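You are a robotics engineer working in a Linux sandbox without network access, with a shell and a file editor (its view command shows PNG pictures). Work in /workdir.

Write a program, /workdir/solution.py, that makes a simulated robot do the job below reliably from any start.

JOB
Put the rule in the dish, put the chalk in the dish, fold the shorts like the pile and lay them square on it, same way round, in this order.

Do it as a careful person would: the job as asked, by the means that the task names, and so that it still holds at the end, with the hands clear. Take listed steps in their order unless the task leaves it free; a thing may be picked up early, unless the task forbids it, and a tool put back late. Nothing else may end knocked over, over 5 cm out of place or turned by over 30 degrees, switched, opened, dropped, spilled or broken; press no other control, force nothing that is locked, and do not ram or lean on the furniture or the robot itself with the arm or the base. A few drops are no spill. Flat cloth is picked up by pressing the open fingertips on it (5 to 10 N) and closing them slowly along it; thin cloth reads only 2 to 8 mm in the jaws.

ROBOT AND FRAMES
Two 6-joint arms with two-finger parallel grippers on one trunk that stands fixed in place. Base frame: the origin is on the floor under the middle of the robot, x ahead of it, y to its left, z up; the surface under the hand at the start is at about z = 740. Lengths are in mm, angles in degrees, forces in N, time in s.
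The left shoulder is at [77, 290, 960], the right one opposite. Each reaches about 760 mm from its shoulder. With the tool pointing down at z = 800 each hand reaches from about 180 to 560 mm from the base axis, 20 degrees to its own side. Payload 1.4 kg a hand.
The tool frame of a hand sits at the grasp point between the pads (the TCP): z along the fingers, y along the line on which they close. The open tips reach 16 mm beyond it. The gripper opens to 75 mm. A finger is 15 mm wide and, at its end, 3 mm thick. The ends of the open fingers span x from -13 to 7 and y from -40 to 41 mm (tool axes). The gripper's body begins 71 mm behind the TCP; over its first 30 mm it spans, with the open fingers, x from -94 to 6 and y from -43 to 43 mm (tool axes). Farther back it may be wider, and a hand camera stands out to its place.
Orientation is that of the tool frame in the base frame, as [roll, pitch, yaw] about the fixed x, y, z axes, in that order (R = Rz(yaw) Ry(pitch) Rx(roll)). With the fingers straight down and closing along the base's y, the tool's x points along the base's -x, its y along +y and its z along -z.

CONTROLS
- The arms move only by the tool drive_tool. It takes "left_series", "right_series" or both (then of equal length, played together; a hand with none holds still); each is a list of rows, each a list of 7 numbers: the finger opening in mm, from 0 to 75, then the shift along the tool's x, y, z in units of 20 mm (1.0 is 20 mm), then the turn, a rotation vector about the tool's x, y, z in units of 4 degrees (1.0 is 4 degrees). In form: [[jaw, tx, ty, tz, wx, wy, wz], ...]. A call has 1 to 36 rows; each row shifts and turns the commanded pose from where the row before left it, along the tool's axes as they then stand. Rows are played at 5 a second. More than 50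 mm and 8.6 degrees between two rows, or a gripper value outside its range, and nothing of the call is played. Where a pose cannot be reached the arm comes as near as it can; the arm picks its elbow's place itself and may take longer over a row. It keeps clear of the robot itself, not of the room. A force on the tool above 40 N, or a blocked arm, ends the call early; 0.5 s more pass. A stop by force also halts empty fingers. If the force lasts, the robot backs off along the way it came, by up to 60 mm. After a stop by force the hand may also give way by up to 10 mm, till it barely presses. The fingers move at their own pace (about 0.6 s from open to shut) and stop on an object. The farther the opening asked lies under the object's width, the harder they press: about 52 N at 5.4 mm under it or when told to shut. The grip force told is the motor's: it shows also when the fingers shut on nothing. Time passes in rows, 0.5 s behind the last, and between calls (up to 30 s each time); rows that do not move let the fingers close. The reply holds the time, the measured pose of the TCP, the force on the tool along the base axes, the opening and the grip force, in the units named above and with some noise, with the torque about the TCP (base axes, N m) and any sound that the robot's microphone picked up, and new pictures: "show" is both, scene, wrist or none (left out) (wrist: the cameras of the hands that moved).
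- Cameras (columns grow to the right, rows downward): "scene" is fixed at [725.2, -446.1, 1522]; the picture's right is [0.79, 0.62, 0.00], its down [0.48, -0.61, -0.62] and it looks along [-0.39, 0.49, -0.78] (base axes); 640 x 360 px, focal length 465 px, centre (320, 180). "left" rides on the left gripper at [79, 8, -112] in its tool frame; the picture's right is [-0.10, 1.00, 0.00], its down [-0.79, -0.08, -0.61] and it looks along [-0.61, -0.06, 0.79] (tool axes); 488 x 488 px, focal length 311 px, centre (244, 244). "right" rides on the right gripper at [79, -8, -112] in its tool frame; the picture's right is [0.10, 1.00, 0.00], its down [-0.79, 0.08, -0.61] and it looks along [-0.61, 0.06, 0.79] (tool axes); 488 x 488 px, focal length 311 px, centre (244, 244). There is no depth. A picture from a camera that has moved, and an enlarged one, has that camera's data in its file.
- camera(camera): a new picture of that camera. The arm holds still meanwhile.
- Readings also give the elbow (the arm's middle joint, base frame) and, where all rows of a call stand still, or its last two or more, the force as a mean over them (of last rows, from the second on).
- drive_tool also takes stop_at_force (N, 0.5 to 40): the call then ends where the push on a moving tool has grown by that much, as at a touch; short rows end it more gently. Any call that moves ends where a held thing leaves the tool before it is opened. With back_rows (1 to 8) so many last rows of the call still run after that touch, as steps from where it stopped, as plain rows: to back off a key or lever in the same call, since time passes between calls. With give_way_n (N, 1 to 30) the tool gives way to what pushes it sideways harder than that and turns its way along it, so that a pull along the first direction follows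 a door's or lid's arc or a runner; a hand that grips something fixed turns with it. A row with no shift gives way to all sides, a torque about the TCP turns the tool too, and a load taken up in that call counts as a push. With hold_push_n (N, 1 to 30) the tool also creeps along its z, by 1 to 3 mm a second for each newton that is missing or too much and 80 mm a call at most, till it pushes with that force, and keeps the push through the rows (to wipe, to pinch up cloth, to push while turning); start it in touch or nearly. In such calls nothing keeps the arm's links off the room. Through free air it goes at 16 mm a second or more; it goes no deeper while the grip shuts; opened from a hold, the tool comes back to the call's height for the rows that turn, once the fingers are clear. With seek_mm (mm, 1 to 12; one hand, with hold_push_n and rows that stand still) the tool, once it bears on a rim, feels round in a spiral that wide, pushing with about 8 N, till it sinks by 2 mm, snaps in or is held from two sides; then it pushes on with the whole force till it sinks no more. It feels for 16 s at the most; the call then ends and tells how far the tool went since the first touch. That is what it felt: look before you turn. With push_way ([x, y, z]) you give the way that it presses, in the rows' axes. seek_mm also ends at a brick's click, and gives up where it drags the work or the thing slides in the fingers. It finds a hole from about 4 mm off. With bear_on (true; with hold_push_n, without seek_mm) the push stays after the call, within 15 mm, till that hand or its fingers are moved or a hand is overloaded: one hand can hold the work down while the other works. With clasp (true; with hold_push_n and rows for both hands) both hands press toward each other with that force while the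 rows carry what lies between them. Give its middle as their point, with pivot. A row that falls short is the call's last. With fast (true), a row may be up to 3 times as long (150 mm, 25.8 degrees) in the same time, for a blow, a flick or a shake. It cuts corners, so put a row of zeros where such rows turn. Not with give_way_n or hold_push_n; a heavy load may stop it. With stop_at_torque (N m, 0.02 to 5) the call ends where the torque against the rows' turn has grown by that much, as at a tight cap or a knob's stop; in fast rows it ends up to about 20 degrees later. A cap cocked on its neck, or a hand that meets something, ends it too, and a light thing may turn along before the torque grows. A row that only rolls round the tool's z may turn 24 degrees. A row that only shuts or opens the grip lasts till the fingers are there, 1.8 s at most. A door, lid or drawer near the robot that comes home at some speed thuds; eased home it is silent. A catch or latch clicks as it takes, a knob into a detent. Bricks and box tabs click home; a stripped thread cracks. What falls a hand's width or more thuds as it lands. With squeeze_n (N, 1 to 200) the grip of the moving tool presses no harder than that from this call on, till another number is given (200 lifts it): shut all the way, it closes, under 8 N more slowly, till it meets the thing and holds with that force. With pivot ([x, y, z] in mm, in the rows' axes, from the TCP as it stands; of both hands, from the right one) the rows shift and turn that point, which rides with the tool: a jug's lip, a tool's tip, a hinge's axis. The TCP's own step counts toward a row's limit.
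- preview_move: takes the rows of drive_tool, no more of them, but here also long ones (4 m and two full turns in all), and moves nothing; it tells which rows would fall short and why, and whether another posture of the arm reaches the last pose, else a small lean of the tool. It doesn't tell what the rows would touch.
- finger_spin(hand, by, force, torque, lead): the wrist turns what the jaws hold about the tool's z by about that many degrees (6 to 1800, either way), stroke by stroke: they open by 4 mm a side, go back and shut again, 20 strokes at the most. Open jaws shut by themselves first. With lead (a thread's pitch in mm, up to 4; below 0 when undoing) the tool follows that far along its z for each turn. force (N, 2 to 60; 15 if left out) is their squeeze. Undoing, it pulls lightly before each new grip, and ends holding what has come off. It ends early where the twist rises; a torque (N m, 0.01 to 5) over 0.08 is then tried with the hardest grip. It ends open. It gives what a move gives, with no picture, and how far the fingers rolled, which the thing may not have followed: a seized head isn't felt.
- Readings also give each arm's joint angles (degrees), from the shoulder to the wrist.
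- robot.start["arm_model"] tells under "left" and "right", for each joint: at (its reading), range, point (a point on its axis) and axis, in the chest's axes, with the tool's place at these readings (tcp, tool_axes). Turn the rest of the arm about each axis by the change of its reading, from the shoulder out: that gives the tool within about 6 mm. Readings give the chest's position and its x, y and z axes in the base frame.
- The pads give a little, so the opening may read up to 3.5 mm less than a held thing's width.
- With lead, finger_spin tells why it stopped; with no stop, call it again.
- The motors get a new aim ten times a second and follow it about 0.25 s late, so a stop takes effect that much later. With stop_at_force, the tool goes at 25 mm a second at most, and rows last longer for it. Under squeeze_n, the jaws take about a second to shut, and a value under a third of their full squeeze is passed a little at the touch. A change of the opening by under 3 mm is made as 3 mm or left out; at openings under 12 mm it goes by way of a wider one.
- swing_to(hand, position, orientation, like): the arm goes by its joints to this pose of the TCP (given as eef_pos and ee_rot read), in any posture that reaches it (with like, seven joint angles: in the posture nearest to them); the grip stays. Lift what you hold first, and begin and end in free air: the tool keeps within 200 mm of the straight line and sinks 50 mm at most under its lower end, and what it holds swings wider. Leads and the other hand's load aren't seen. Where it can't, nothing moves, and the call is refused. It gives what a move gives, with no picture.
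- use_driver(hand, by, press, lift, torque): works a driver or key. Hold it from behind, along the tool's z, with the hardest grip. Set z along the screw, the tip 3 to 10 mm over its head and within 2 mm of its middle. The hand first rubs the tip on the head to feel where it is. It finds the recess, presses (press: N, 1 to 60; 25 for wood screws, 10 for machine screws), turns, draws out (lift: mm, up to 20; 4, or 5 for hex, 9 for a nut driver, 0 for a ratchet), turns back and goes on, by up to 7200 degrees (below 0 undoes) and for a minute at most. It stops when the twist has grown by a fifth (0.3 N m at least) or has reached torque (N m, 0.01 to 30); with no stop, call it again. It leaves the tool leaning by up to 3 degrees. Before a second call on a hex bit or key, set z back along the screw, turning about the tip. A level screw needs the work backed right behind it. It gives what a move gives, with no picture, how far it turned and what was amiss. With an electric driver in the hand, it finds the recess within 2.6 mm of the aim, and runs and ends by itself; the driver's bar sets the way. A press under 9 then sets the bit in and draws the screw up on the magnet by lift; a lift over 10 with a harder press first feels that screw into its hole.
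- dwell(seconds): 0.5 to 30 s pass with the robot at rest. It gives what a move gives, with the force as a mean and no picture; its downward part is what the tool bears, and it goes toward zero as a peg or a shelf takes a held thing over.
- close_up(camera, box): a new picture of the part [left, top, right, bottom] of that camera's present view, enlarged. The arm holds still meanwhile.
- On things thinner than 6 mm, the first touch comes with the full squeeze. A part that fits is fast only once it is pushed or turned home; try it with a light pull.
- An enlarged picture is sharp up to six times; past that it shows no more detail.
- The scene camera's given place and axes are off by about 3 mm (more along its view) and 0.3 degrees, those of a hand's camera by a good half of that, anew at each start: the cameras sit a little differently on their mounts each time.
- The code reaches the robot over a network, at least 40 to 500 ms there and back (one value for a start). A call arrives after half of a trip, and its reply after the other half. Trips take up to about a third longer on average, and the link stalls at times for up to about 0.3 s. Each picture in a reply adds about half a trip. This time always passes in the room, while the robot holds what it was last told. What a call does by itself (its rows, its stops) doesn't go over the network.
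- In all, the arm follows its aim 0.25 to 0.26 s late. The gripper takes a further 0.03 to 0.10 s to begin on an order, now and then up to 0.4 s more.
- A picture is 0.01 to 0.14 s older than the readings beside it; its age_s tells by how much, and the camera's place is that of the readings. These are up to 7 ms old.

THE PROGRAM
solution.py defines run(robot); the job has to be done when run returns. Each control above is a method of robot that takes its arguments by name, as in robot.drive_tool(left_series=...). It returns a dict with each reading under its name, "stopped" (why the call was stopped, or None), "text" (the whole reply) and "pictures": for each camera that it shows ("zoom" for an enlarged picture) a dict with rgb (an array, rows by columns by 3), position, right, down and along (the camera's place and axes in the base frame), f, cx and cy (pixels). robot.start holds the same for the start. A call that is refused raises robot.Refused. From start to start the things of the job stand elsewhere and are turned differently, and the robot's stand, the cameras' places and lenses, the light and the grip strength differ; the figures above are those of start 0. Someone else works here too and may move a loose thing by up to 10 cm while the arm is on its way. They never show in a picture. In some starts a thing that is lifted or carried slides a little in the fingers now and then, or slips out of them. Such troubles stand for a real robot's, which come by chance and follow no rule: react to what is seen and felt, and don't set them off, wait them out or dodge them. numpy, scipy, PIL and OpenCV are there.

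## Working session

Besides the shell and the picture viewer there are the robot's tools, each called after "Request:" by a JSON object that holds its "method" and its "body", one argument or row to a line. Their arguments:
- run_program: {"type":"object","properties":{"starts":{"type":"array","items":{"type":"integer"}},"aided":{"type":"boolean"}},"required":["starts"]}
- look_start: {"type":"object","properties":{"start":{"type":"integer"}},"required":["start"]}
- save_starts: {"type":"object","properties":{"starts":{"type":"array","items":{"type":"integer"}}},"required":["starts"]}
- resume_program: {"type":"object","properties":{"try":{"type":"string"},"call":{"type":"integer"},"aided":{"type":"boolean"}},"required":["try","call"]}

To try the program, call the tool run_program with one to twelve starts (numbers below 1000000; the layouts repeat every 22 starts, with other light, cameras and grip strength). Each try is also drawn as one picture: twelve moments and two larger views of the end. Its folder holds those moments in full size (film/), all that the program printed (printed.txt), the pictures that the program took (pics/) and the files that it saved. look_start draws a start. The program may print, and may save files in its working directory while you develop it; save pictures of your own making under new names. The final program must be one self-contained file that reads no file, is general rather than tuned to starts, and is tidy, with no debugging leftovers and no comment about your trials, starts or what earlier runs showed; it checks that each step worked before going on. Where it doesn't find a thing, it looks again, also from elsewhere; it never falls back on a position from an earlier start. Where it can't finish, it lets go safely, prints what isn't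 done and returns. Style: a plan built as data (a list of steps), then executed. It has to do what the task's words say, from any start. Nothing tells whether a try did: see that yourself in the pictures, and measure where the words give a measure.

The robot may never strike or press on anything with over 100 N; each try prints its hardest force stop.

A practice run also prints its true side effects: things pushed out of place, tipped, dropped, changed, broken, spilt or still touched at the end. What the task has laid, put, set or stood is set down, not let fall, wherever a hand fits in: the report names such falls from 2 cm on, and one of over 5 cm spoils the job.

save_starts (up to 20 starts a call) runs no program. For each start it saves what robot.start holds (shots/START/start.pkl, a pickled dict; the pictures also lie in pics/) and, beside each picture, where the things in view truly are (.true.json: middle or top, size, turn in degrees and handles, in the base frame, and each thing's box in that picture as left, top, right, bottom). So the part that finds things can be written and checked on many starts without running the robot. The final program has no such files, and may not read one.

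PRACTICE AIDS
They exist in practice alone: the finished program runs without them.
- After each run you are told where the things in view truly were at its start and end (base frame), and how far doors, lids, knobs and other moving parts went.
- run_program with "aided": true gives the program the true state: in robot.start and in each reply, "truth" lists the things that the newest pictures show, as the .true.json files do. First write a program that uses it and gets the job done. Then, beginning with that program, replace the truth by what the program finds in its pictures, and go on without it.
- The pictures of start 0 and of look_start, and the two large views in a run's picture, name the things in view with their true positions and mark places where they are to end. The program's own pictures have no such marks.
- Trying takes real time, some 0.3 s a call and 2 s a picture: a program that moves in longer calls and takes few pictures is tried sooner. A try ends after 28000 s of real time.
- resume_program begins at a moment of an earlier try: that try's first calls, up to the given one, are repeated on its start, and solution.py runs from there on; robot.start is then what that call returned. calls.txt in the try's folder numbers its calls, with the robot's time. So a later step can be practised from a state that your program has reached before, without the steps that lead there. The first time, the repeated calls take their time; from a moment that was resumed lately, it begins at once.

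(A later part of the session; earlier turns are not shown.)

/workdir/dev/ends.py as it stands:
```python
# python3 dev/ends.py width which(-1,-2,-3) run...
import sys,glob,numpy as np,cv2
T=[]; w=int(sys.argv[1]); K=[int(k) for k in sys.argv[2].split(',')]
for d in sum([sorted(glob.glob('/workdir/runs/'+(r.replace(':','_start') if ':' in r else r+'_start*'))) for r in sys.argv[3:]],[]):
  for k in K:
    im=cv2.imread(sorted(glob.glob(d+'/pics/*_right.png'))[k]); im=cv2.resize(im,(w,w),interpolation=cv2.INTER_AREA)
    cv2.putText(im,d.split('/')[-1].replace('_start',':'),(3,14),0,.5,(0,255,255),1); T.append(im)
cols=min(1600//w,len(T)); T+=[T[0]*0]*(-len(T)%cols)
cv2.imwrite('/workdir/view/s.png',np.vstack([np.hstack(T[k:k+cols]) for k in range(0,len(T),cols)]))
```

Request:
{"method": "run_program", "body": {
  "starts": [452,474,447,469,445,448,455,454,444,451,443,458],
  "aided": true
}}

```text
start 452: the program ran to its end; ended at 446 s after 282 calls; force stops 0; side effects: none; picture: runs/067_start452/film.png
truly, at the start (base frame, mm): rule middle [494.0, 162.0, 751.0], turned -37.0 degrees; crew dish top [257.0, 96.0, 744.0], turned -90.0 degrees; chalk middle [501.0, 14.0, 751.0], turned 19.0 degrees; work shorts middle [418.0, -310.0, 743.0], its own corners (two of the hem, then the upper outer ends) [[209.0, 27.0, 746.0], [153.0, -605.0, 746.0], [641.0, -528.0, 747.0], [675.0, -137.0, 751.0]], the middle of its top edge [659.0, -331.0, 742.0], 100% lying open; dish middle [257.0, 96.0, 754.0], turned -90.0 degrees
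truly, at the end (base frame, mm): rule middle [272.0, 72.0, 755.0], turned 0.0 degrees; crew dish top [257.0, 96.0, 744.0], turned -90.0 degrees; chalk middle [274.0, 123.0, 755.0], turned 0.0 degrees; work shorts middle [409.0, -801.0, 782.0], its own corners (two of the hem, then the upper outer ends) [[420.0, -981.0, 773.0], [435.0, -988.0, 780.0], [546.0, -885.0, 774.0], [535.0, -904.0, 789.0]], the middle of its top edge [590.0, -716.0, 789.0], 31% lying open; folded shorts middle [426.0, -817.0, 764.0], turned -108.0 degrees; folded shorts middle [417.0, -802.0, 748.0], turned -110.0 degrees; dish middle [257.0, 96.0, 754.0], turned -90.0 degrees

start 474: the program ran to its end; ended at 431 s after 284 calls; force stops 0; side effects: none; picture: runs/067_start474/film.png
truly, at the start (base frame, mm): rule middle [494.0, 162.0, 751.0], turned -37.0 degrees; chalk middle [501.0, 13.0, 751.0], turned 19.0 degrees; work shorts middle [418.0, -310.0, 743.0], its own corners (two of the hem, then the upper outer ends) [[209.0, 27.0, 746.0], [153.0, -605.0, 746.0], [641.0, -529.0, 747.0], [675.0, -137.0, 751.0]], the middle of its top edge [659.0, -331.0, 742.0], 100% lying open; dish middle [257.0, 96.0, 754.0], turned -90.0 degrees
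truly, at the end (base frame, mm): rule middle [269.0, 73.0, 755.0], turned 0.0 degrees; crew dish top [257.0, 96.0, 744.0], turned -90.0 degrees; chalk middle [271.0, 123.0, 755.0], turned 1.0 degrees; work shorts middle [415.0, -797.0, 782.0], its own corners (two of the hem, then the upper outer ends) [[446.0, -954.0, 773.0], [446.0, -987.0, 770.0], [543.0, -896.0, 775.0], [534.0, -896.0, 794.0]], the middle of its top edge [595.0, -714.0, 789.0], 31% lying open; folded shorts middle [425.0, -818.0, 764.0], turned -108.0 degrees; folded shorts middle [417.0, -802.0, 748.0], turned -110.0 degrees; dish middle [257.0, 96.0, 754.0], turned -90.0 degrees

start 447: the program ran to its end; ended at 528 s after 283 calls; force stops 0; side effects: none; picture: runs/067_start447/film.png
truly, at the start (base frame, mm): rule middle [422.0, 62.0, 751.0], turned -83.0 degrees; crew dish top [242.0, 111.0, 744.0], turned -93.0 degrees; chalk middle [566.0, 84.0, 751.0], turned 22.0 degrees; work shorts middle [418.0, -310.0, 743.0], its own corners (two of the hem, then the upper outer ends) [[209.0, 27.0, 746.0], [153.0, -605.0, 746.0], [641.0, -529.0, 747.0], [675.0, -137.0, 751.0]], the middle of its top edge [659.0, -331.0, 742.0], 100% lying open; dish middle [242.0, 111.0, 754.0], turned -93.0 degrees
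truly, at the end (base frame, mm): rule middle [251.0, 89.0, 755.0], turned -3.0 degrees; crew dish top [242.0, 111.0, 744.0], turned -93.0 degrees; chalk middle [274.0, 136.0, 755.0], turned -3.0 degrees; work shorts middle [444.0, -797.0, 782.0], its own corners (two of the hem, then the upper outer ends) [[514.0, -952.0, 773.0], [527.0, -973.0, 777.0], [597.0, -838.0, 774.0], [589.0, -849.0, 795.0]], the middle of its top edge [579.0, -656.0, 789.0], 30% lying open; folded shorts middle [457.0, -823.0, 764.0], turned -87.0 degrees; folded shorts middle [438.0, -825.0, 748.0], turned -90.0 degrees; dish middle [242.0, 111.0, 754.0], turned -93.0 degrees

start 469: the program ran to its end; ended at 489 s after 270 calls; force stops 0; side effects: none; picture: runs/067_start469/film.png
truly, at the start (base frame, mm): rule middle [421.0, 63.0, 751.0], turned -83.0 degrees; crew dish top [242.0, 111.0, 744.0], turned -93.0 degrees; chalk middle [566.0, 84.0, 751.0], turned 22.0 degrees; work shorts middle [418.0, -310.0, 743.0], its own corners (two of the hem, then the upper outer ends) [[209.0, 27.0, 746.0], [153.0, -605.0, 746.0], [641.0, -528.0, 747.0], [675.0, -137.0, 751.0]], the middle of its top edge [659.0, -331.0, 742.0], 100% lying open; dish middle [242.0, 111.0, 754.0], turned -93.0 degrees
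truly, at the end (base frame, mm): rule middle [254.0, 89.0, 755.0], turned -3.0 degrees; crew dish top [242.0, 111.0, 744.0], turned -93.0 degrees; chalk middle [275.0, 137.0, 755.0], turned -2.0 degrees; work shorts middle [435.0, -800.0, 782.0], its own corners (two of the hem, then the upper outer ends) [[504.0, -955.0, 773.0], [516.0, -977.0, 772.0], [589.0, -855.0, 777.0], [584.0, -845.0, 795.0]], the middle of its top edge [582.0, -658.0, 781.0], 31% lying open; dish middle [242.0, 111.0, 754.0], turned -93.0 degrees

start 445: the program ran to its end; ended at 448 s after 248 calls; force stops 0; side effects: none; picture: runs/067_start445/film.png
truly, at the start (base frame, mm): rule middle [437.0, 162.0, 751.0], turned -77.0 degrees; crew dish top [286.0, 146.0, 744.0], turned -92.0 degrees; chalk middle [559.0, 124.0, 751.0], turned 128.0 degrees; work shorts middle [468.0, -310.0, 743.0], its own corners (two of the hem, then the upper outer ends) [[259.0, 27.0, 746.0], [203.0, -605.0, 746.0], [691.0, -528.0, 747.0], [725.0, -137.0, 751.0]], the middle of its top edge [709.0, -331.0, 742.0], 100% lying open; dish middle [286.0, 146.0, 754.0], turned -92.0 degrees
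truly, at the end (base frame, mm): rule middle [284.0, 124.0, 755.0], turned -2.0 degrees; crew dish top [287.0, 146.0, 744.0], turned -92.0 degrees; chalk middle [286.0, 172.0, 755.0], turned 178.0 degrees; work shorts middle [475.0, -791.0, 782.0], its own corners (two of the hem, then the upper outer ends) [[566.0, -920.0, 773.0], [575.0, -956.0, 773.0], [633.0, -830.0, 776.0], [622.0, -832.0, 797.0]], the middle of its top edge [608.0, -642.0, 788.0], 31% lying open; folded shorts middle [495.0, -812.0, 764.0], turned -82.0 degrees; folded shorts middle [477.0, -811.0, 748.0], turned -84.0 degrees; dish middle [287.0, 146.0, 754.0], turned -92.0 degrees

start 448: the program ran to its end; ended at 476 s after 243 calls; force stops 0; side effects: none; picture: runs/067_start448/film.png
truly, at the start (base frame, mm): rule middle [501.0, 187.0, 751.0], turned -96.0 degrees; crew dish top [354.0, 227.0, 744.0], turned -69.0 degrees; chalk middle [657.0, 239.0, 751.0], turned 46.0 degrees; work shorts middle [518.0, -210.0, 743.0], its own corners (two of the hem, then the upper outer ends) [[309.0, 127.0, 746.0], [253.0, -505.0, 746.0], [741.0, -429.0, 747.0], [775.0, -37.0, 751.0]], the middle of its top edge [759.0, -231.0, 742.0], 100% lying open; dish middle [354.0, 227.0, 754.0], turned -69.0 degrees
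truly, at the end (base frame, mm): rule middle [353.0, 204.0, 755.0], turned 20.0 degrees; crew dish top [354.0, 227.0, 744.0], turned -69.0 degrees; chalk middle [345.0, 248.0, 755.0], turned 21.0 degrees; work shorts middle [439.0, -732.0, 782.0], its own corners (two of the hem, then the upper outer ends) [[517.0, -868.0, 773.0], [527.0, -910.0, 769.0], [595.0, -792.0, 776.0], [582.0, -777.0, 795.0]], the middle of its top edge [584.0, -596.0, 781.0], 32% lying open; dish middle [354.0, 227.0, 754.0], turned -69.0 degrees; folded shorts middle [437.0, -752.0, 748.0], turned -91.0 degrees

start 455: the program ran to its end; ended at 457 s after 256 calls; force stops 0; side effects: none; picture: runs/067_start455/film.png
truly, at the start (base frame, mm): rule middle [545.0, 255.0, 751.0], turned 124.0 degrees; crew dish top [301.0, 183.0, 744.0], turned -90.0 degrees; chalk middle [520.0, 63.0, 751.0], turned -24.0 degrees; work shorts middle [468.0, -260.0, 743.0], its own corners (two of the hem, then the upper outer ends) [[259.0, 77.0, 746.0], [203.0, -555.0, 746.0], [691.0, -479.0, 747.0], [725.0, -87.0, 751.0]], the middle of its top edge [709.0, -281.0, 742.0], 100% lying open; dish middle [301.0, 183.0, 754.0], turned -90.0 degrees
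truly, at the end (base frame, mm): rule middle [301.0, 162.0, 755.0], turned 179.0 degrees; crew dish top [301.0, 183.0, 744.0], turned -90.0 degrees; chalk middle [300.0, 209.0, 755.0], turned -1.0 degrees; work shorts middle [411.0, -771.0, 782.0], its own corners (two of the hem, then the upper outer ends) [[482.0, -900.0, 773.0], [502.0, -944.0, 773.0], [571.0, -824.0, 776.0], [555.0, -828.0, 797.0]], the middle of its top edge [561.0, -636.0, 790.0], 32% lying open; dish middle [301.0, 183.0, 754.0], turned -90.0 degrees; folded shorts middle [410.0, -799.0, 748.0], turned -91.0 degrees

start 454: the program ran to its end; ended at 459 s after 272 calls; force stops 0; side effects: none; picture: runs/067_start454/film.png
truly, at the start (base frame, mm): rule middle [547.0, 47.0, 751.0], turned -101.0 degrees; crew dish top [254.0, 108.0, 744.0], turned -85.0 degrees; chalk middle [479.0, 40.0, 751.0], turned -127.0 degrees; work shorts middle [418.0, -310.0, 743.0], its own corners (two of the hem, then the upper outer ends) [[209.0, 27.0, 746.0], [153.0, -605.0, 746.0], [641.0, -528.0, 747.0], [675.0, -137.0, 751.0]], the middle of its top edge [659.0, -331.0, 742.0], 100% lying open; dish middle [254.0, 108.0, 754.0], turned -85.0 degrees
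truly, at the end (base frame, mm): rule middle [270.0, 85.0, 755.0], turned -174.0 degrees; crew dish top [254.0, 108.0, 744.0], turned -85.0 degrees; chalk middle [267.0, 130.0, 755.0], turned -174.0 degrees; work shorts middle [422.0, -793.0, 781.0], its own corners (two of the hem, then the upper outer ends) [[484.0, -947.0, 774.0], [494.0, -960.0, 779.0], [582.0, -831.0, 774.0], [570.0, -862.0, 789.0]], the middle of its top edge [573.0, -666.0, 789.0], 31% lying open; folded shorts middle [449.0, -824.0, 764.0], turned -95.0 degrees; folded shorts middle [429.0, -818.0, 748.0], turned -98.0 degrees; dish middle [254.0, 108.0, 754.0], turned -85.0 degrees

start 444: the program ran to its end; ended at 453 s after 278 calls; force stops 0; side effects: none; picture: runs/067_start444/film.png
truly, at the start (base frame, mm): rule middle [508.0, 259.0, 751.0], turned -159.0 degrees; crew dish top [315.0, 178.0, 744.0], turned -119.0 degrees; chalk middle [603.0, 122.0, 751.0], turned -26.0 degrees; work shorts middle [468.0, -260.0, 743.0], its own corners (two of the hem, then the upper outer ends) [[259.0, 77.0, 746.0], [203.0, -555.0, 746.0], [691.0, -479.0, 747.0], [725.0, -87.0, 751.0]], the middle of its top edge [709.0, -281.0, 742.0], 100% lying open; dish middle [315.0, 178.0, 754.0], turned -119.0 degrees
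truly, at the end (base frame, mm): rule middle [305.0, 157.0, 755.0], turned 152.0 degrees; crew dish top [315.0, 178.0, 744.0], turned -119.0 degrees; chalk middle [328.0, 197.0, 755.0], turned -29.0 degrees; work shorts middle [415.0, -769.0, 782.0], its own corners (two of the hem, then the upper outer ends) [[463.0, -941.0, 774.0], [479.0, -948.0, 786.0], [571.0, -821.0, 774.0], [560.0, -830.0, 794.0]], the middle of its top edge [568.0, -636.0, 789.0], 31% lying open; folded shorts middle [429.0, -788.0, 764.0], turned -95.0 degrees; dish middle [315.0, 178.0, 754.0], turned -119.0 degrees; folded shorts middle [410.0, -781.0, 748.0], turned -98.0 degrees

start 451: the program ran to its end; ended at 425 s after 248 calls; force stops 0; side effects: none; picture: runs/067_start451/film.png
truly, at the start (base frame, mm): rule middle [431.0, 55.0, 751.0], turned -59.0 degrees; crew dish top [268.0, 128.0, 744.0], turned -81.0 degrees; chalk middle [546.0, 155.0, 751.0], turned 177.0 degrees; work shorts middle [418.0, -310.0, 743.0], its own corners (two of the hem, then the upper outer ends) [[209.0, 27.0, 746.0], [153.0, -605.0, 746.0], [641.0, -529.0, 747.0], [675.0, -137.0, 751.0]], the middle of its top edge [659.0, -331.0, 742.0], 100% lying open; dish middle [268.0, 128.0, 754.0], turned -81.0 degrees
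truly, at the end (base frame, mm): rule middle [273.0, 110.0, 755.0], turned 9.0 degrees; crew dish top [268.0, 128.0, 744.0], turned -81.0 degrees; chalk middle [268.0, 154.0, 755.0], turned -172.0 degrees; work shorts middle [369.0, -799.0, 782.0], its own corners (two of the hem, then the upper outer ends) [[443.0, -944.0, 773.0], [461.0, -967.0, 772.0], [528.0, -839.0, 774.0], [514.0, -856.0, 791.0]], the middle of its top edge [511.0, -663.0, 790.0], 30% lying open; folded shorts middle [382.0, -818.0, 764.0], turned -83.0 degrees; folded shorts middle [364.0, -818.0, 748.0], turned -86.0 degrees; dish middle [268.0, 128.0, 754.0], turned -81.0 degrees

start 443: the program ran to its end; ended at 401 s after 250 calls; force stops 0; side effects: none; picture: runs/067_start443/film.png
truly, at the start (base frame, mm): rule middle [464.0, 37.0, 751.0], turned 145.0 degrees; crew dish top [281.0, 158.0, 744.0], turned -112.0 degrees; chalk middle [546.0, 201.0, 751.0], turned -170.0 degrees; work shorts middle [418.0, -310.0, 743.0], its own corners (two of the hem, then the upper outer ends) [[209.0, 27.0, 746.0], [153.0, -605.0, 746.0], [641.0, -529.0, 747.0], [675.0, -137.0, 751.0]], the middle of its top edge [659.0, -331.0, 742.0], 100% lying open; dish middle [281.0, 158.0, 754.0], turned -112.0 degrees
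truly, at the end (base frame, mm): rule middle [272.0, 137.0, 755.0], turned 158.0 degrees; crew dish top [281.0, 158.0, 744.0], turned -112.0 degrees; chalk middle [292.0, 182.0, 755.0], turned 158.0 degrees; work shorts middle [395.0, -791.0, 781.0], its own corners (two of the hem, then the upper outer ends) [[477.0, -930.0, 773.0], [487.0, -960.0, 772.0], [554.0, -831.0, 774.0], [537.0, -852.0, 791.0]], the middle of its top edge [536.0, -658.0, 793.0], 31% lying open; folded shorts middle [414.0, -811.0, 764.0], turned -84.0 degrees; dish middle [281.0, 158.0, 754.0], turned -112.0 degrees; folded shorts middle [395.0, -811.0, 748.0], turned -87.0 degrees

start 458: the program ran to its end; ended at 593 s after 291 calls; force stops 0; side effects: none; picture: runs/067_start458/film.png
truly, at the start (base frame, mm): rule middle [530.0, 338.0, 751.0], turned 17.0 degrees; crew dish top [345.0, 335.0, 744.0], turned -91.0 degrees; chalk middle [656.0, 228.0, 751.0], turned -162.0 degrees; work shorts middle [518.0, -110.0, 743.0], its own corners (two of the hem, then the upper outer ends) [[309.0, 227.0, 746.0], [253.0, -405.0, 746.0], [741.0, -328.0, 747.0], [775.0, 63.0, 751.0]], the middle of its top edge [759.0, -131.0, 742.0], 100% lying open; dish middle [345.0, 335.0, 754.0], turned -91.0 degrees
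truly, at the end (base frame, mm): rule middle [345.0, 315.0, 755.0], turned -1.0 degrees; crew dish top [345.0, 335.0, 744.0], turned -91.0 degrees; chalk middle [341.0, 361.0, 755.0], turned 179.0 degrees; work shorts middle [482.0, -583.0, 782.0], its own corners (two of the hem, then the upper outer ends) [[522.0, -733.0, 773.0], [533.0, -767.0, 766.0], [623.0, -674.0, 774.0], [615.0, -663.0, 792.0]], the middle of its top edge [656.0, -481.0, 782.0], 31% lying open; dish middle [345.0, 335.0, 754.0], turned -91.0 degrees; folded shorts middle [489.0, -597.0, 764.0], turned -97.0 degrees; folded shorts middle [472.0, -589.0, 748.0], turned -100.0 degrees
```

```bash
cd /workdir && cp -r src dev/src_067; python3 dev/score.py 067 | cut -c1-125; python3 dev/t74.py 067 | cut -c1-150; python3 dev/ends.py 400 -1 067
```

```text
067:443 out waist  -1 crease   7 spine   5 hem  -3 | size   6   2 ang -2.6 margin   8 | under  31 top 811 neck [ -2 -19] | S1
067:444 out waist   5 crease  -3 spine   6 hem  -3 | size   2   3 ang  4.8 margin   9 | under  18 top 802 neck [-14   5] | S1
067:445 out waist  -3 crease  -3 spine  -5 hem  -5 | size  -6 -10 ang -0.4 margin  15 | under  37 top 808 neck [-3 -6] | S1 [
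067:447 out waist   0 crease   5 spine   5 hem  -5 | size   5   0 ang  1.8 margin  10 | under  25 top 812 neck [-8  2] | S1 [
067:448 out waist  -1 crease  -6 spine  -6 hem   4 | size  -7  -2 ang  1.1 margin  11 | under  42 top 800 neck [-8 -8] | S1 [
067:451 out waist   8 crease   6 spine   2 hem  -1 | size  14   1 ang -3.2 margin   7 | under  29 top 809 neck [  8 -20] | S1
067:452 out waist  -4 crease   3 spine  -3 hem   1 | size  -1  -2 ang  2.9 margin  12 | under  16 top 802 neck [-14 -12] | S1
067:454 out waist  -6 crease  14 spine  21 hem -27 | size   8  -6 ang  6.1 margin  -6 | under  16 top 798 neck [-29  10] | S1
067:455 out waist   1 crease  10 spine  -1 hem  -9 | size  11 -10 ang  2.6 margin   5 | under  48 top 806 neck [-5 -1] | S1 [
067:458 out waist  13 crease  -8 spine -11 hem   5 | size   5  -6 ang -2.7 margin   2 | under  36 top 807 neck [ 13 -23] | S1
067:469 out waist  -6 crease   4 spine   2 hem  -2 | size  -2   0 ang -0.7 margin  11 | under  24 top 809 neck [-6  0] | S1 [
067:474 out waist  -3 crease  -3 spine  -7 hem  -4 | size  -6 -11 ang  1.4 margin  14 | under  33 top 804 neck [-9 -7] | S1 [
mean [ 0.2  2.2  0.7 -4.1  2.4 -3.4  0.9  8.2] sd [5.5 6.5 8.  7.9 6.6 4.8 2.8 5.5]
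067_start443 pile  535 -638   6 R 654 swing 24 planend -1.7 pe [0 1] | tip [-256 -239] F [-11  -7] | last watch F [ 60 105] err [  5 -15] z 748/757 | 
067_start444 pile  581 -642  -5 R 625 swing 47 planend -1.3 pe [-2  2] | tip [-252 -251] F [-20  11] | last watch F [ 60 118] err [-2 -8] z 747/755 | 
067_start445 pile  610 -635   8 R 701 swing 32 planend -1.2 pe [ 6 -2] | tip [-250 -246] F [-9  0] | last watch F [ 55 115] err [  6 -19] z 748/749 | 
067_start447 pile  587 -657   3 R 673 swing 36 planend -1.7 pe [3 1] | tip [-249 -235] F [-13  10] | last watch F [ 68 141] err [  7 -12] z 748/758 | 
067_start448 pile  592 -588   1 R 623 swing 36 planend -0.9 pe [1 0] | tip [-253 -261] F [-15   0] | last watch F [ 52 130] err [ 5 -5] z 749/745 | er
067_start451 pile  500 -643   7 R 653 swing 23 planend -1.9 pe [5 1] | tip [-249 -238] F [ 0 -9] | last watch F [ 65 114] err [  6 -17] z 748/757 | er
067_start452 pile  607 -709 -18 R 622 swing 68 planend -1.9 pe [-7 -3] | tip [-259 -262] F [-18  -1] | last watch F [ 89 112] err [-10 -17] z 749/756 
067_start454 pile  601 -678  -5 R 653 swing 58 planend -1.2 pe [5 7] | tip [-255 -238] F [-38  24] | last watch F [ 60 127] err [16 -5] z 747/761 | er
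067_start455 pile  566 -635   1 R 644 swing 31 planend -1.8 pe [-1  3] | tip [-251 -247] F [-14   5] | last watch F [ 60 104] err [  4 -18] z 750/750 
067_start458 pile  646 -456  -7 R 482 swing 50 planend -1.3 pe [-2  0] | tip [-255 -255] F [  8 -18] | last watch F [ 67 155] err [ 3 -5] z 748/748 | 
067_start469 pile  587 -657   3 R 678 swing 38 planend -1.3 pe [4 2] | tip [-260 -244] F [-8  4] | last watch F [ 62 103] err [ 2 -5] z 749/743 | errs
067_start474 pile  606 -710 -18 R 631 swing 70 planend -2.1 pe [1 1] | tip [-247 -264] F [-14  -2] | last watch F [ 79 120] err [ 12 -20] z 749/754 | 
```

View /workdir/view/s.png

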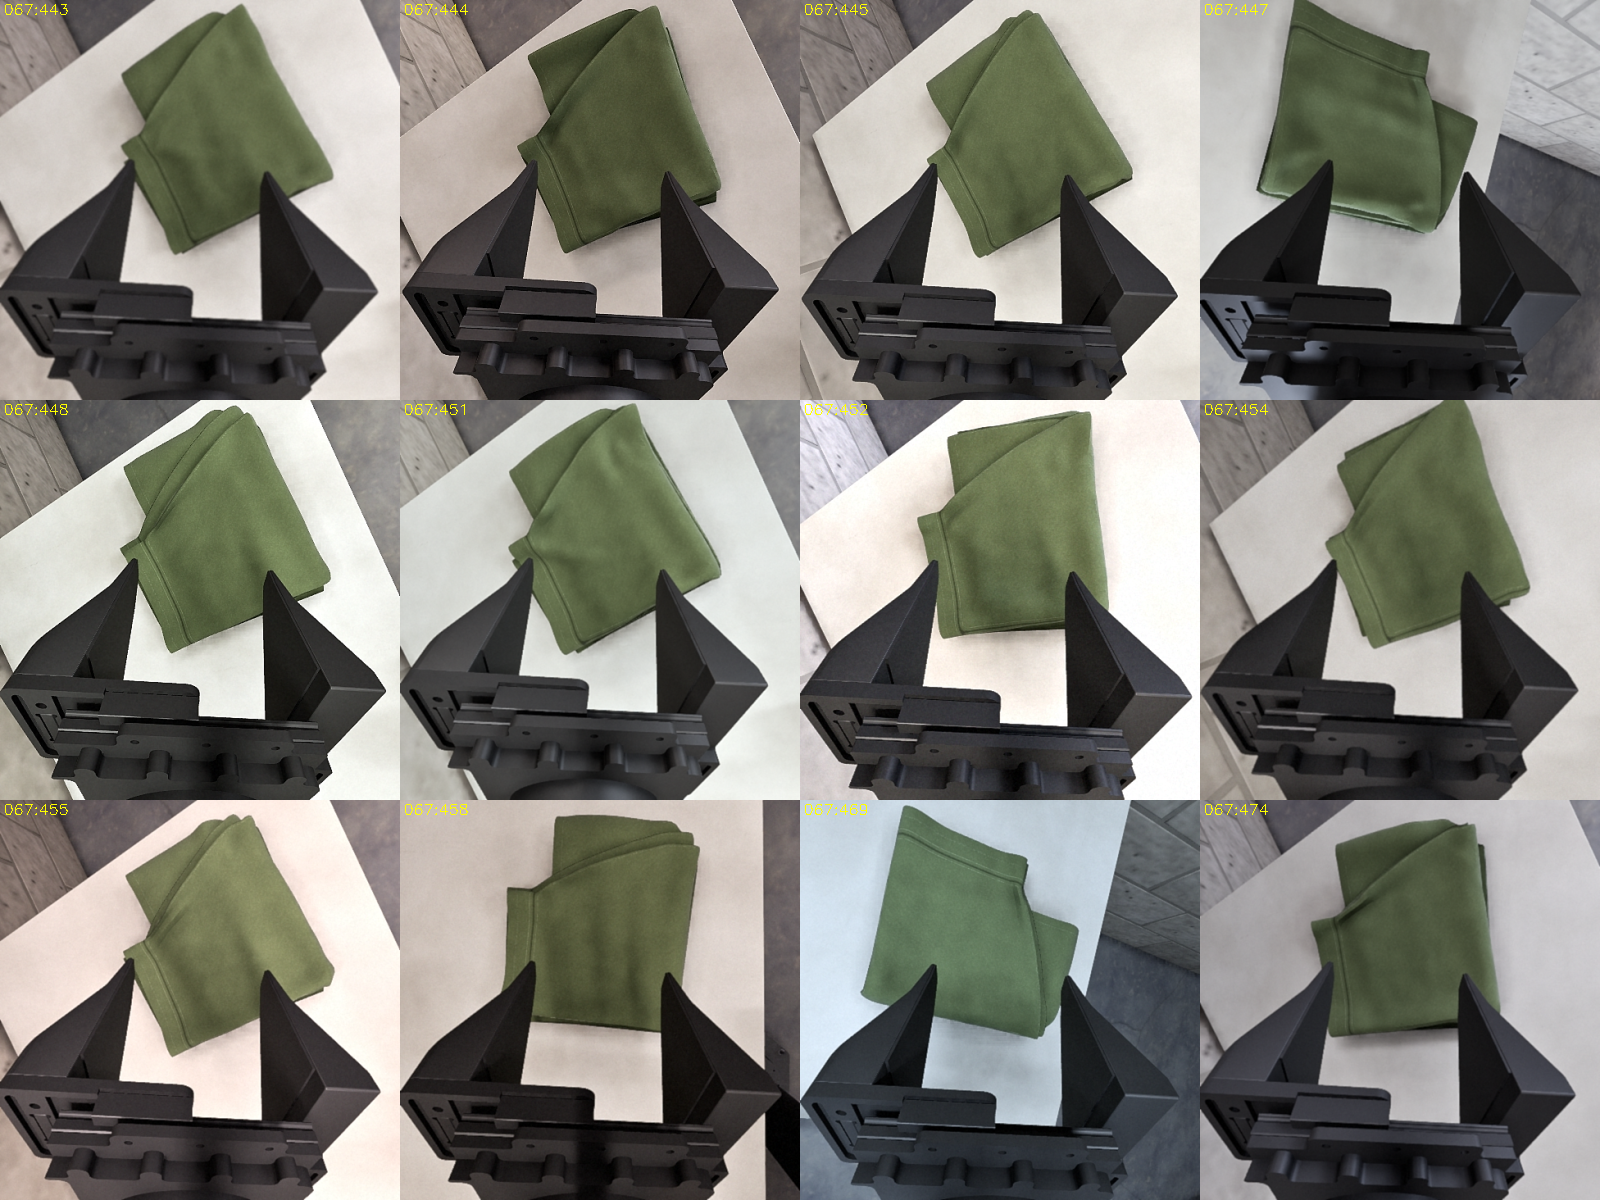

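```bash
cd /workdir && cat dev/devlib.py dev/off.py; grep -n "checkpoint\|tow \|track" runs/067_start454/my.txt | tail -32 | cut -c1-170; ls runs/067_start454 runs/067_start454/pics | head -120 | tr '\n' ' '
```

```text
import pickle, time, builtins, os, traceback, copy
_log=open('my.txt','a')
def print(*a): builtins.print(*a,file=_log,flush=True)
np.set_printoptions(precision=1,suppress=True,linewidth=200)
class Log:
    def __init__(self, robot, base=0):
        self.robot = robot; self.start = robot.start; self.Refused = robot.Refused; self.base = base
        self.calls = [('start', {}, robot.start)]; self.last = robot.start; self.truth = {}; self.note(robot.start)
    def note(self, r):
        for t in r.get('truth', []): self.truth[t['name'] if t['name'] != 'folded shorts' else 'pile%d' % (t['centre'][2] > 756)] = t
    def __getattr__(self, name):
        f = getattr(self.robot, name)
        def call(**kw):
            t = time.time()
            r = f(**kw)
            r['real'] = time.time() - t
            self.calls.append((name, kw, r)); self.note(r)
            if 'left_eef_pos' in r: self.last = r
            if r.get('stopped') or 'out of reach' in r.get('text',''): print('  ! call', self.n(), r.get('stopped'), [l for l in r['text'].split('\n') if 'reach' in l])
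            return r
        return call
    def n(self): return self.base + len(self.calls) - 1
    def save(self):
        pickle.dump(self.calls, open('log.pkl', 'wb'))
def variant(tag):
    for i in range(100):
        try:
            os.close(os.open(f'/tmp/variant_{tag}_{i}', os.O_CREAT | os.O_EXCL)); return i
        except FileExistsError: pass
def start_no():
    return int(os.getcwd().split('start')[-1].split('_')[0])
Frame.__repr__ = lambda f: 'F(%.1f %.1f %.1f)' % (*f.origin, f.angle)
def _dump(o):
    if isinstance(o, dict): return ('dict', [(_dump(k), _dump(v)) for k, v in o.items()])
    if isinstance(o, list): return ('list', [_dump(v) for v in o])
    if isinstance(o, Thing): return ('thing', o.name)
    if isinstance(o, Pile): return ('pile', [_dump(v) for v in o])
    if isinstance(o, Grip): return ('grip', [_dump(v) for v in o])
    if isinstance(o, (Frame, Shorts, Arm, FixedCamera, Hands, Job)): return ('obj', type(o).__name__, _dump({k: v for k, v in vars(o).items() if k not in ('robot', 'sights')}))
    return ('raw', o)
def _load(d):
    if d[0] == 'dict': return {_load(k): _load(v) for k, v in d[1]}
    if d[0] == 'list': return [_load(v) for v in d[1]]
    if d[0] == 'thing': return dict(rule=RULE, chalk=CHALK, dish=DISH)[d[1]]
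    if d[0] == 'pile': return Pile(*[_load(v) for v in d[1]][:3])
    if d[0] == 'grip': return Grip(*[_load(v) for v in d[1]])
    if d[0] == 'obj':
        o = object.__new__(globals()[d[1]]); vars(o).update(_load(d[2])); return o
    return d[1]
def checkpoint(job, tag):
    h = job.hands; h.grip('left', h.jaws['left'], 1); r = h.robot
    pickle.dump((r.n(), _dump(job), r.truth), open('state_%d.pkl' % round(r.last['clock'] * 10), 'wb'))
    print('== checkpoint', tag, 'call', r.n(), 'clock', r.last['clock'], 'real', round(time.time() - _t0))
_t0 = time.time()
def make_job(robot):
    if robot.start['clock'] < .05: return Job(Log(robot))
    import glob
    c = robot.start['clock']
    files = [f for f in glob.glob('/workdir/runs/*_start%d/state_*.pkl' % start_no()) if abs(int(f.split('_')[-1][:-4]) / 10 - c) < .16]
    f = sorted(files)[-1]; n, d, truth = pickle.load(open(f, 'rb')); job = _load(d)
    job.hands.robot = Log(robot, n); job.hands.robot.truth = {**truth, **job.hands.robot.truth}
    for a in job.hands.arms.values(): a.read(robot.start)
    print('resumed from', f); return job
def run(robot):
    job = make_job(robot)
    try: body(job)
    except Exception: print(traceback.format_exc()[-900:])
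    finally: job.hands.robot.save()
def true_frame(job, name):
    t = job.hands.robot.truth.get(name)
    return t and Frame(t['centre'][:2], wrap(t['yaw'] + 90 * (t['size'][0] < t['size'][1]), 180))
def snap(job, centre=(450, -250, 780), half=330):
    robot = job.hands.robot
    if not hasattr(snap, 'p'): snap.p = robot.camera(camera='scene')['pictures']['scene']
    p = snap.p; d = np.array(centre) - p['position']; z = d @ p['along']
    u, v, h = p['cx'] + p['f'] * (d @ p['right']) / z, p['cy'] + p['f'] * (d @ p['down']) / z, half * p['f'] / z
    h = min(h, 179); w = h * 16 / 9; u = np.clip(u, w, 640 - w); v = np.clip(v, h, 360 - h)
    return robot.close_up(camera='scene', box=[int(u - w), int(v - h), int(u + w), int(v + h)])
def truths(job):
    T = job.hands.robot.truth
    for k in ('work shorts', 'pile1'):
        t = T.get(k)
        if t: print('   T', k, {a: (np.round(b).astype(int).tolist() if a != 'yaw' else b) for a, b in t.items() if a in ('centre', 'size', 'yaw', 'own_corners', 'corners', 'neck', 'top_z')})
_look = Hands.look
def look(self, *cameras):
    sights = _look(self, *cameras)
    for s, c, call in zip(sights, cameras, self.robot.calls[-len(cameras):]): call[2]['pictures'][c].update(true_place=s.place, true_axes=s.axes)
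    return sights
Hands.look = look
_play = Hands.play
def play(self, rows, **options):
    r = _play(self, rows, **options); self.robot.calls[-1][2]['true_tips'] = {s: (self.pose(s), self.aimed(s)) and (self.pose(s).tip, self.aimed(s).tip) for s in SIDES}; return r
Hands.play = play
_track = track; _job = [None]
def track(sights, frame, *a, **k):
    r = _track(sights, frame, *a, **k); robot = _job[0].hands.robot; t = robot.truth.get('work shorts')
    print('   track', robot.n(), frame, '->', r[0], 'sd', r[1], 'z %.1f' % r[2], 'truth', t and r[0].local(np.array(t['own_corners'] + [t['neck']])).round().astype(int).tolist()); return r
_make_job = make_job
def make_job(robot):
    _job[0] = _make_job(robot); return _job[0]
def report1(job):
    c = np.array(job.hands.robot.truth['work shorts']['own_corners']); f = job.frame
    print('S1 result hem', f.local(c[0]) - f.local(c[1]), 'waist', f.local(c[3]) - f.local(c[2]), 'z', c[:, 2], 'top', job.hands.robot.truth['work shorts']['top_z'])
def report3(job):
    T = job.hands.robot.truth; t, p = T['work shorts'], T['pile1']; f = Frame(p['centre'][:2], p['yaw'] + 90).moved(139, 158.5)
    print('RESULT pile est', f.local(job.pile.frame.origin), round(job.pile.frame.angle - f.angle, 1), 'corners', f.local(np.array(t['corners'])).round().tolist(), 'own', f.local(np.array(t['own_corners'] + [t['neck']])).round().tolist(), 'top', t['top_z'])
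import pickle,glob,sys,time,os
exec(''.join(open(f).read() for f in sorted(glob.glob('/workdir/src/*.py'))))
np.set_printoptions(precision=1,suppress=True,linewidth=200)
OUT=gaussian_filter1d(np.load('/workdir/dev/outline.npy').astype(float),1.5,axis=0,mode='wrap')
_t=np.roll(OUT,-3,0)-np.roll(OUT,3,0); _t/=norm(_t)[:,None]; ON=np.c_[_t[:,1],-_t[:,0]]; ON*=np.sign((ON*(OUT-OUT.mean(0))).sum())
def spheres(arm,q):
    tip,R=arm.forward(q); P=[]
    m=START['arm_model'][arm.side]; pts=np.array(m['point'])[[0,1,3,4,5,6]]+[0,0,960]
    for i in (1,2,3):
        T,t,_=chain(arm.screws[:i+1],(q-arm.home_joints)[:i+1]); P.append(T@pts[i]+t)
    w=tip+R@arm.wrist; p=tip-16*R[:,2]
    seg=lambda a,b,n:a+(b-a)*np.linspace(0,1,n)[:,None]
    T=lambda x:p+np.array(x,float)@R.T
    parts=[(seg(P[0],P[1],7),60),(seg(P[1],P[2],7),55),(seg(P[2],w,3),70),(T([[-44,0,-130]]),55),(T([[-66,0,-90],[-22,0,-90]]),48),(T([[82,0,-120]]),35),(T([[35,0,-125]]),20),(T([[0,0,0],[-10,0,-40]]),22)]
    return np.vstack([a for a,_ in parts]),np.concatenate([[r]*len(a) for a,r in parts])
def gap(arms,ql,qr):
    (a,ra),(b,rb)=spheres(arms['left'],ql),spheres(arms['right'],qr)
    return (norm(a[:,None]-b[None])-ra[:,None]-rb[None]).min()
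START=pickle.load(open('/workdir/shots/0/start.pkl','rb'))
def camera_of(side,tip,R):
    s=1 if side=='left' else -1
    pos=tip+R@np.array([79,8*s,-128.]); ax=R@np.array([[-.1*s,1,0],[-.79,-.08*s,-.61],[-.61,-.06*s,.79]]).T
    return pos,ax
def visible(side,tip,R,P):
    pos,ax=camera_of(side,tip,R); c=(P-pos)@ax; uv=244+311*c[:,:2]/np.maximum(c[:,2:],1)
    ok=(c[:,2]>10)&(uv[:,0]>8)&(uv[:,0]<480)&(uv[:,1]>8)&((uv[:,1]<195)|((abs(uv[:,0]-244)<60)&(uv[:,1]<335))|((abs(uv[:,0]-244)>100)&(uv[:,1]<195+(abs(uv[:,0]-244)-100)*1.1)))
    return ok,pos
27:== checkpoint measure_pile call 186 clock 338.4 real 612
29:== checkpoint make_way call 187 clock 339.3 real 613
32:== checkpoint fold_across call 205 clock 382.7 real 976
33:   track 208 F(708.1 -34.1 45.6) -> F(708.8 -49.4 45.5) sd [0.9 1.7 0.7] z 749.7 truth [[-277, -127], [-275, -156], [-131, -130], [-149, -141], [-9, -6]]
35:== checkpoint locate_folded call 209 clock 387.0 real 1016
36:   tow 209 grip [-252.2 -242.2] to go 816 angle 8.4 end -1.3
37:   track 213 F(691.4 -64.1 53.0) -> F(670.2 -57.6 56.1) sd [0.9 1.8 0.8] z 749.9 truth [[-271, -136], [-269, -166], [-124, -132], [-142, -144], [-8, -3]]
38:   tow 213 grip [-250.3 -242. ] to go 780 angle 20.6 end -1.3
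39:   track 217 F(657.0 -75.5 65.1) -> F(638.3 -70.3 68.2) sd [0.9 1.8 0.8] z 749.6 truth [[-274, -134], [-273, -163], [-127, -130], [-145, -142], [-11, -2]]
40:   tow 217 grip [-250.4 -242.6] to go 717 angle 31.6 end -1.2
41:   track 221 F(627.9 -92.4 76.0) -> F(608.8 -93.4 79.1) sd [0.7 1.5 0.6] z 750.7 truth [[-271, -132], [-269, -161], [-124, -129], [-142, -141], [-7, -2]]
42:   tow 221 grip [-250.2 -242.4] to go 673 angle 45.0 end -1.3
43:   track 225 F(599.8 -128.8 89.4) -> F(575.2 -132.4 93.6) sd [0.7 1.4 0.6] z 749.7 truth [[-273, -133], [-271, -161], [-125, -130], [-145, -142], [-8, -4]]
44:   tow 225 grip [-250.5 -242.4] to go 602 angle 53.9 end -1.2
45:   track 229 F(576.8 -176.6 96.8) -> F(579.9 -182.0 97.9) sd [0.8 1.6 0.6] z 751.5 truth [[-279, -128], [-278, -157], [-129, -127], [-148, -137], [-10, -2]]
46:   tow 229 grip [-251.3 -241.1] to go 546 angle 52.3 end -1.2
47:   track 233 F(593.4 -225.2 95.4) -> F(601.6 -233.5 94.1) sd [0.9 1.6 0.7] z 751.0 truth [[-280, -132], [-278, -161], [-127, -131], [-147, -141], [-9, -5]]
48:   tow 233 grip [-251.3 -241.1] to go 490 angle 46.7 end -1.2
49:   track 237 F(621.8 -294.0 89.5) -> F(637.6 -303.3 86.2) sd [1.9 3.  0.9] z 750.6 truth [[-296, -133], [-283, -161], [-129, -132], [-150, -143], [-12, -6]]
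50:   tow 237 grip [-251.3 -241.1] to go 418 angle 36.8 end -1.2
51:   track 241 F(651.5 -374.0 80.6) -> F(662.7 -391.0 77.4) sd [2.4 3.8 1.2] z 751.1 truth [[-310, -131], [-291, -158], [-133, -136], [-153, -146], [-14, -11]]
52:   tow 241 grip [-251.3 -241.1] to go 345 angle 26.4 end -1.3
53:   track 245 F(674.4 -431.9 69.4) -> F(684.8 -436.3 68.5) sd [3.6 4.8 1.5] z 750.3 truth [[-306, -125], [-294, -152], [-135, -134], [-155, -143], [-16, -11]]
54:   tow 245 grip [-251.3 -241.1] to go 279 angle 12.2 end -1.3
55:   track 249 F(692.6 -506.9 55.9) -> F(701.3 -506.2 56.1) sd [3.9 5.5 1.9] z 748.9 truth [[-289, -127], [-284, -147], [-131, -126], [-153, -135], [-14, -1]]
56:   tow 249 grip [-251.3 -241.1] to go 217 angle -0.8 end -1.4
57:   track 253 F(693.3 -572.7 42.4) -> F(688.2 -563.4 41.9) sd [3.8 5.2 1.8] z 747.2 truth [[-259, -148], [-260, -167], [-125, -126], [-144, -141], [-14, 4]]
58:   tow 253 grip [-251.3 -241.1] to go 152 angle -4.7 end -1.3
59:   tow 254 grip [-251.3 -241.1] to go 92 angle -5.6 end -1.1
60:   tow 255 grip [-251.3 -241.1] to go 51 angle -6.1 end -1.2
62:== checkpoint lay_on_pile call 263 clock 443.1 real 1509
63:   track 270 F(606.8 -671.7 -5.0) -> F(572.0 -652.1 2.0) sd [2.4 1.7 0.4] z 784.5 truth [[-98, -292], [-89, -305], [4, -179], [-9, -210], [1, -14]]
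runs/067_start454: calls.txt film film.png log.pkl my.txt pics printed.txt solution.py state_1251.pkl state_1587.pkl state_2252.pkl state_2899.pkl state_3187.pkl state_3384.pkl state_3393.pkl state_3827.pkl state_3870.pkl state_4431.pkl state_906.pkl  runs/067_start454/pics: 000_left.json 000_left.png 000_right.json 000_right.png 000_scene.json 000_scene.png 002_scene.json 002_scene.png 003_left.json 003_left.png 004_right.json 004_right.png 006_left.json 006_left.png 009_left.json 009_left.png 011_left.json 011_left.png 014_left.json 014_left.png 016_left.json 016_left.png 019_left.json 019_left.png 021_left.json 021_left.png 023_left.json 023_left.png 028_right.json 028_right.png 030_right.json 030_right.png 033_right.json 033_right.png 035_right.json 035_right.png 038_right.json 038_right.png 040_right.json 040_right.png 043_right.json 043_right.png 045_right.json 045_right.png 049_left.json 049_left.png 052_left.json 052_left.png 056_right.json 056_right.png 058_right.json 058_right.png 063_left.json 063_left.png 066_left.json 066_left.png 069_left.json 069_left.png 077_left.json 077_left.png 086_left.json 086_left.png 089_left.json 089_left.png 092_left.json 092_left.png 095_left.json 095_left.png 103_left.json 103_left.png 111_left.json 111_left.png 116_left.json 116_left.png 118_left.json 118_left.png 122_right.json 122_right.png 124_right.json 124_right.png 139_left.json 139_left.png 141_left.json 141_left.png 145_right.json 145_right.png 147_right.json 147_right.png 150_scene.json 150_scene.png 151_zoom.json 151_zoom.png 154_left.json 154_left.png 163_right.json 163_right.png 175_left.json 175_left.png 
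```

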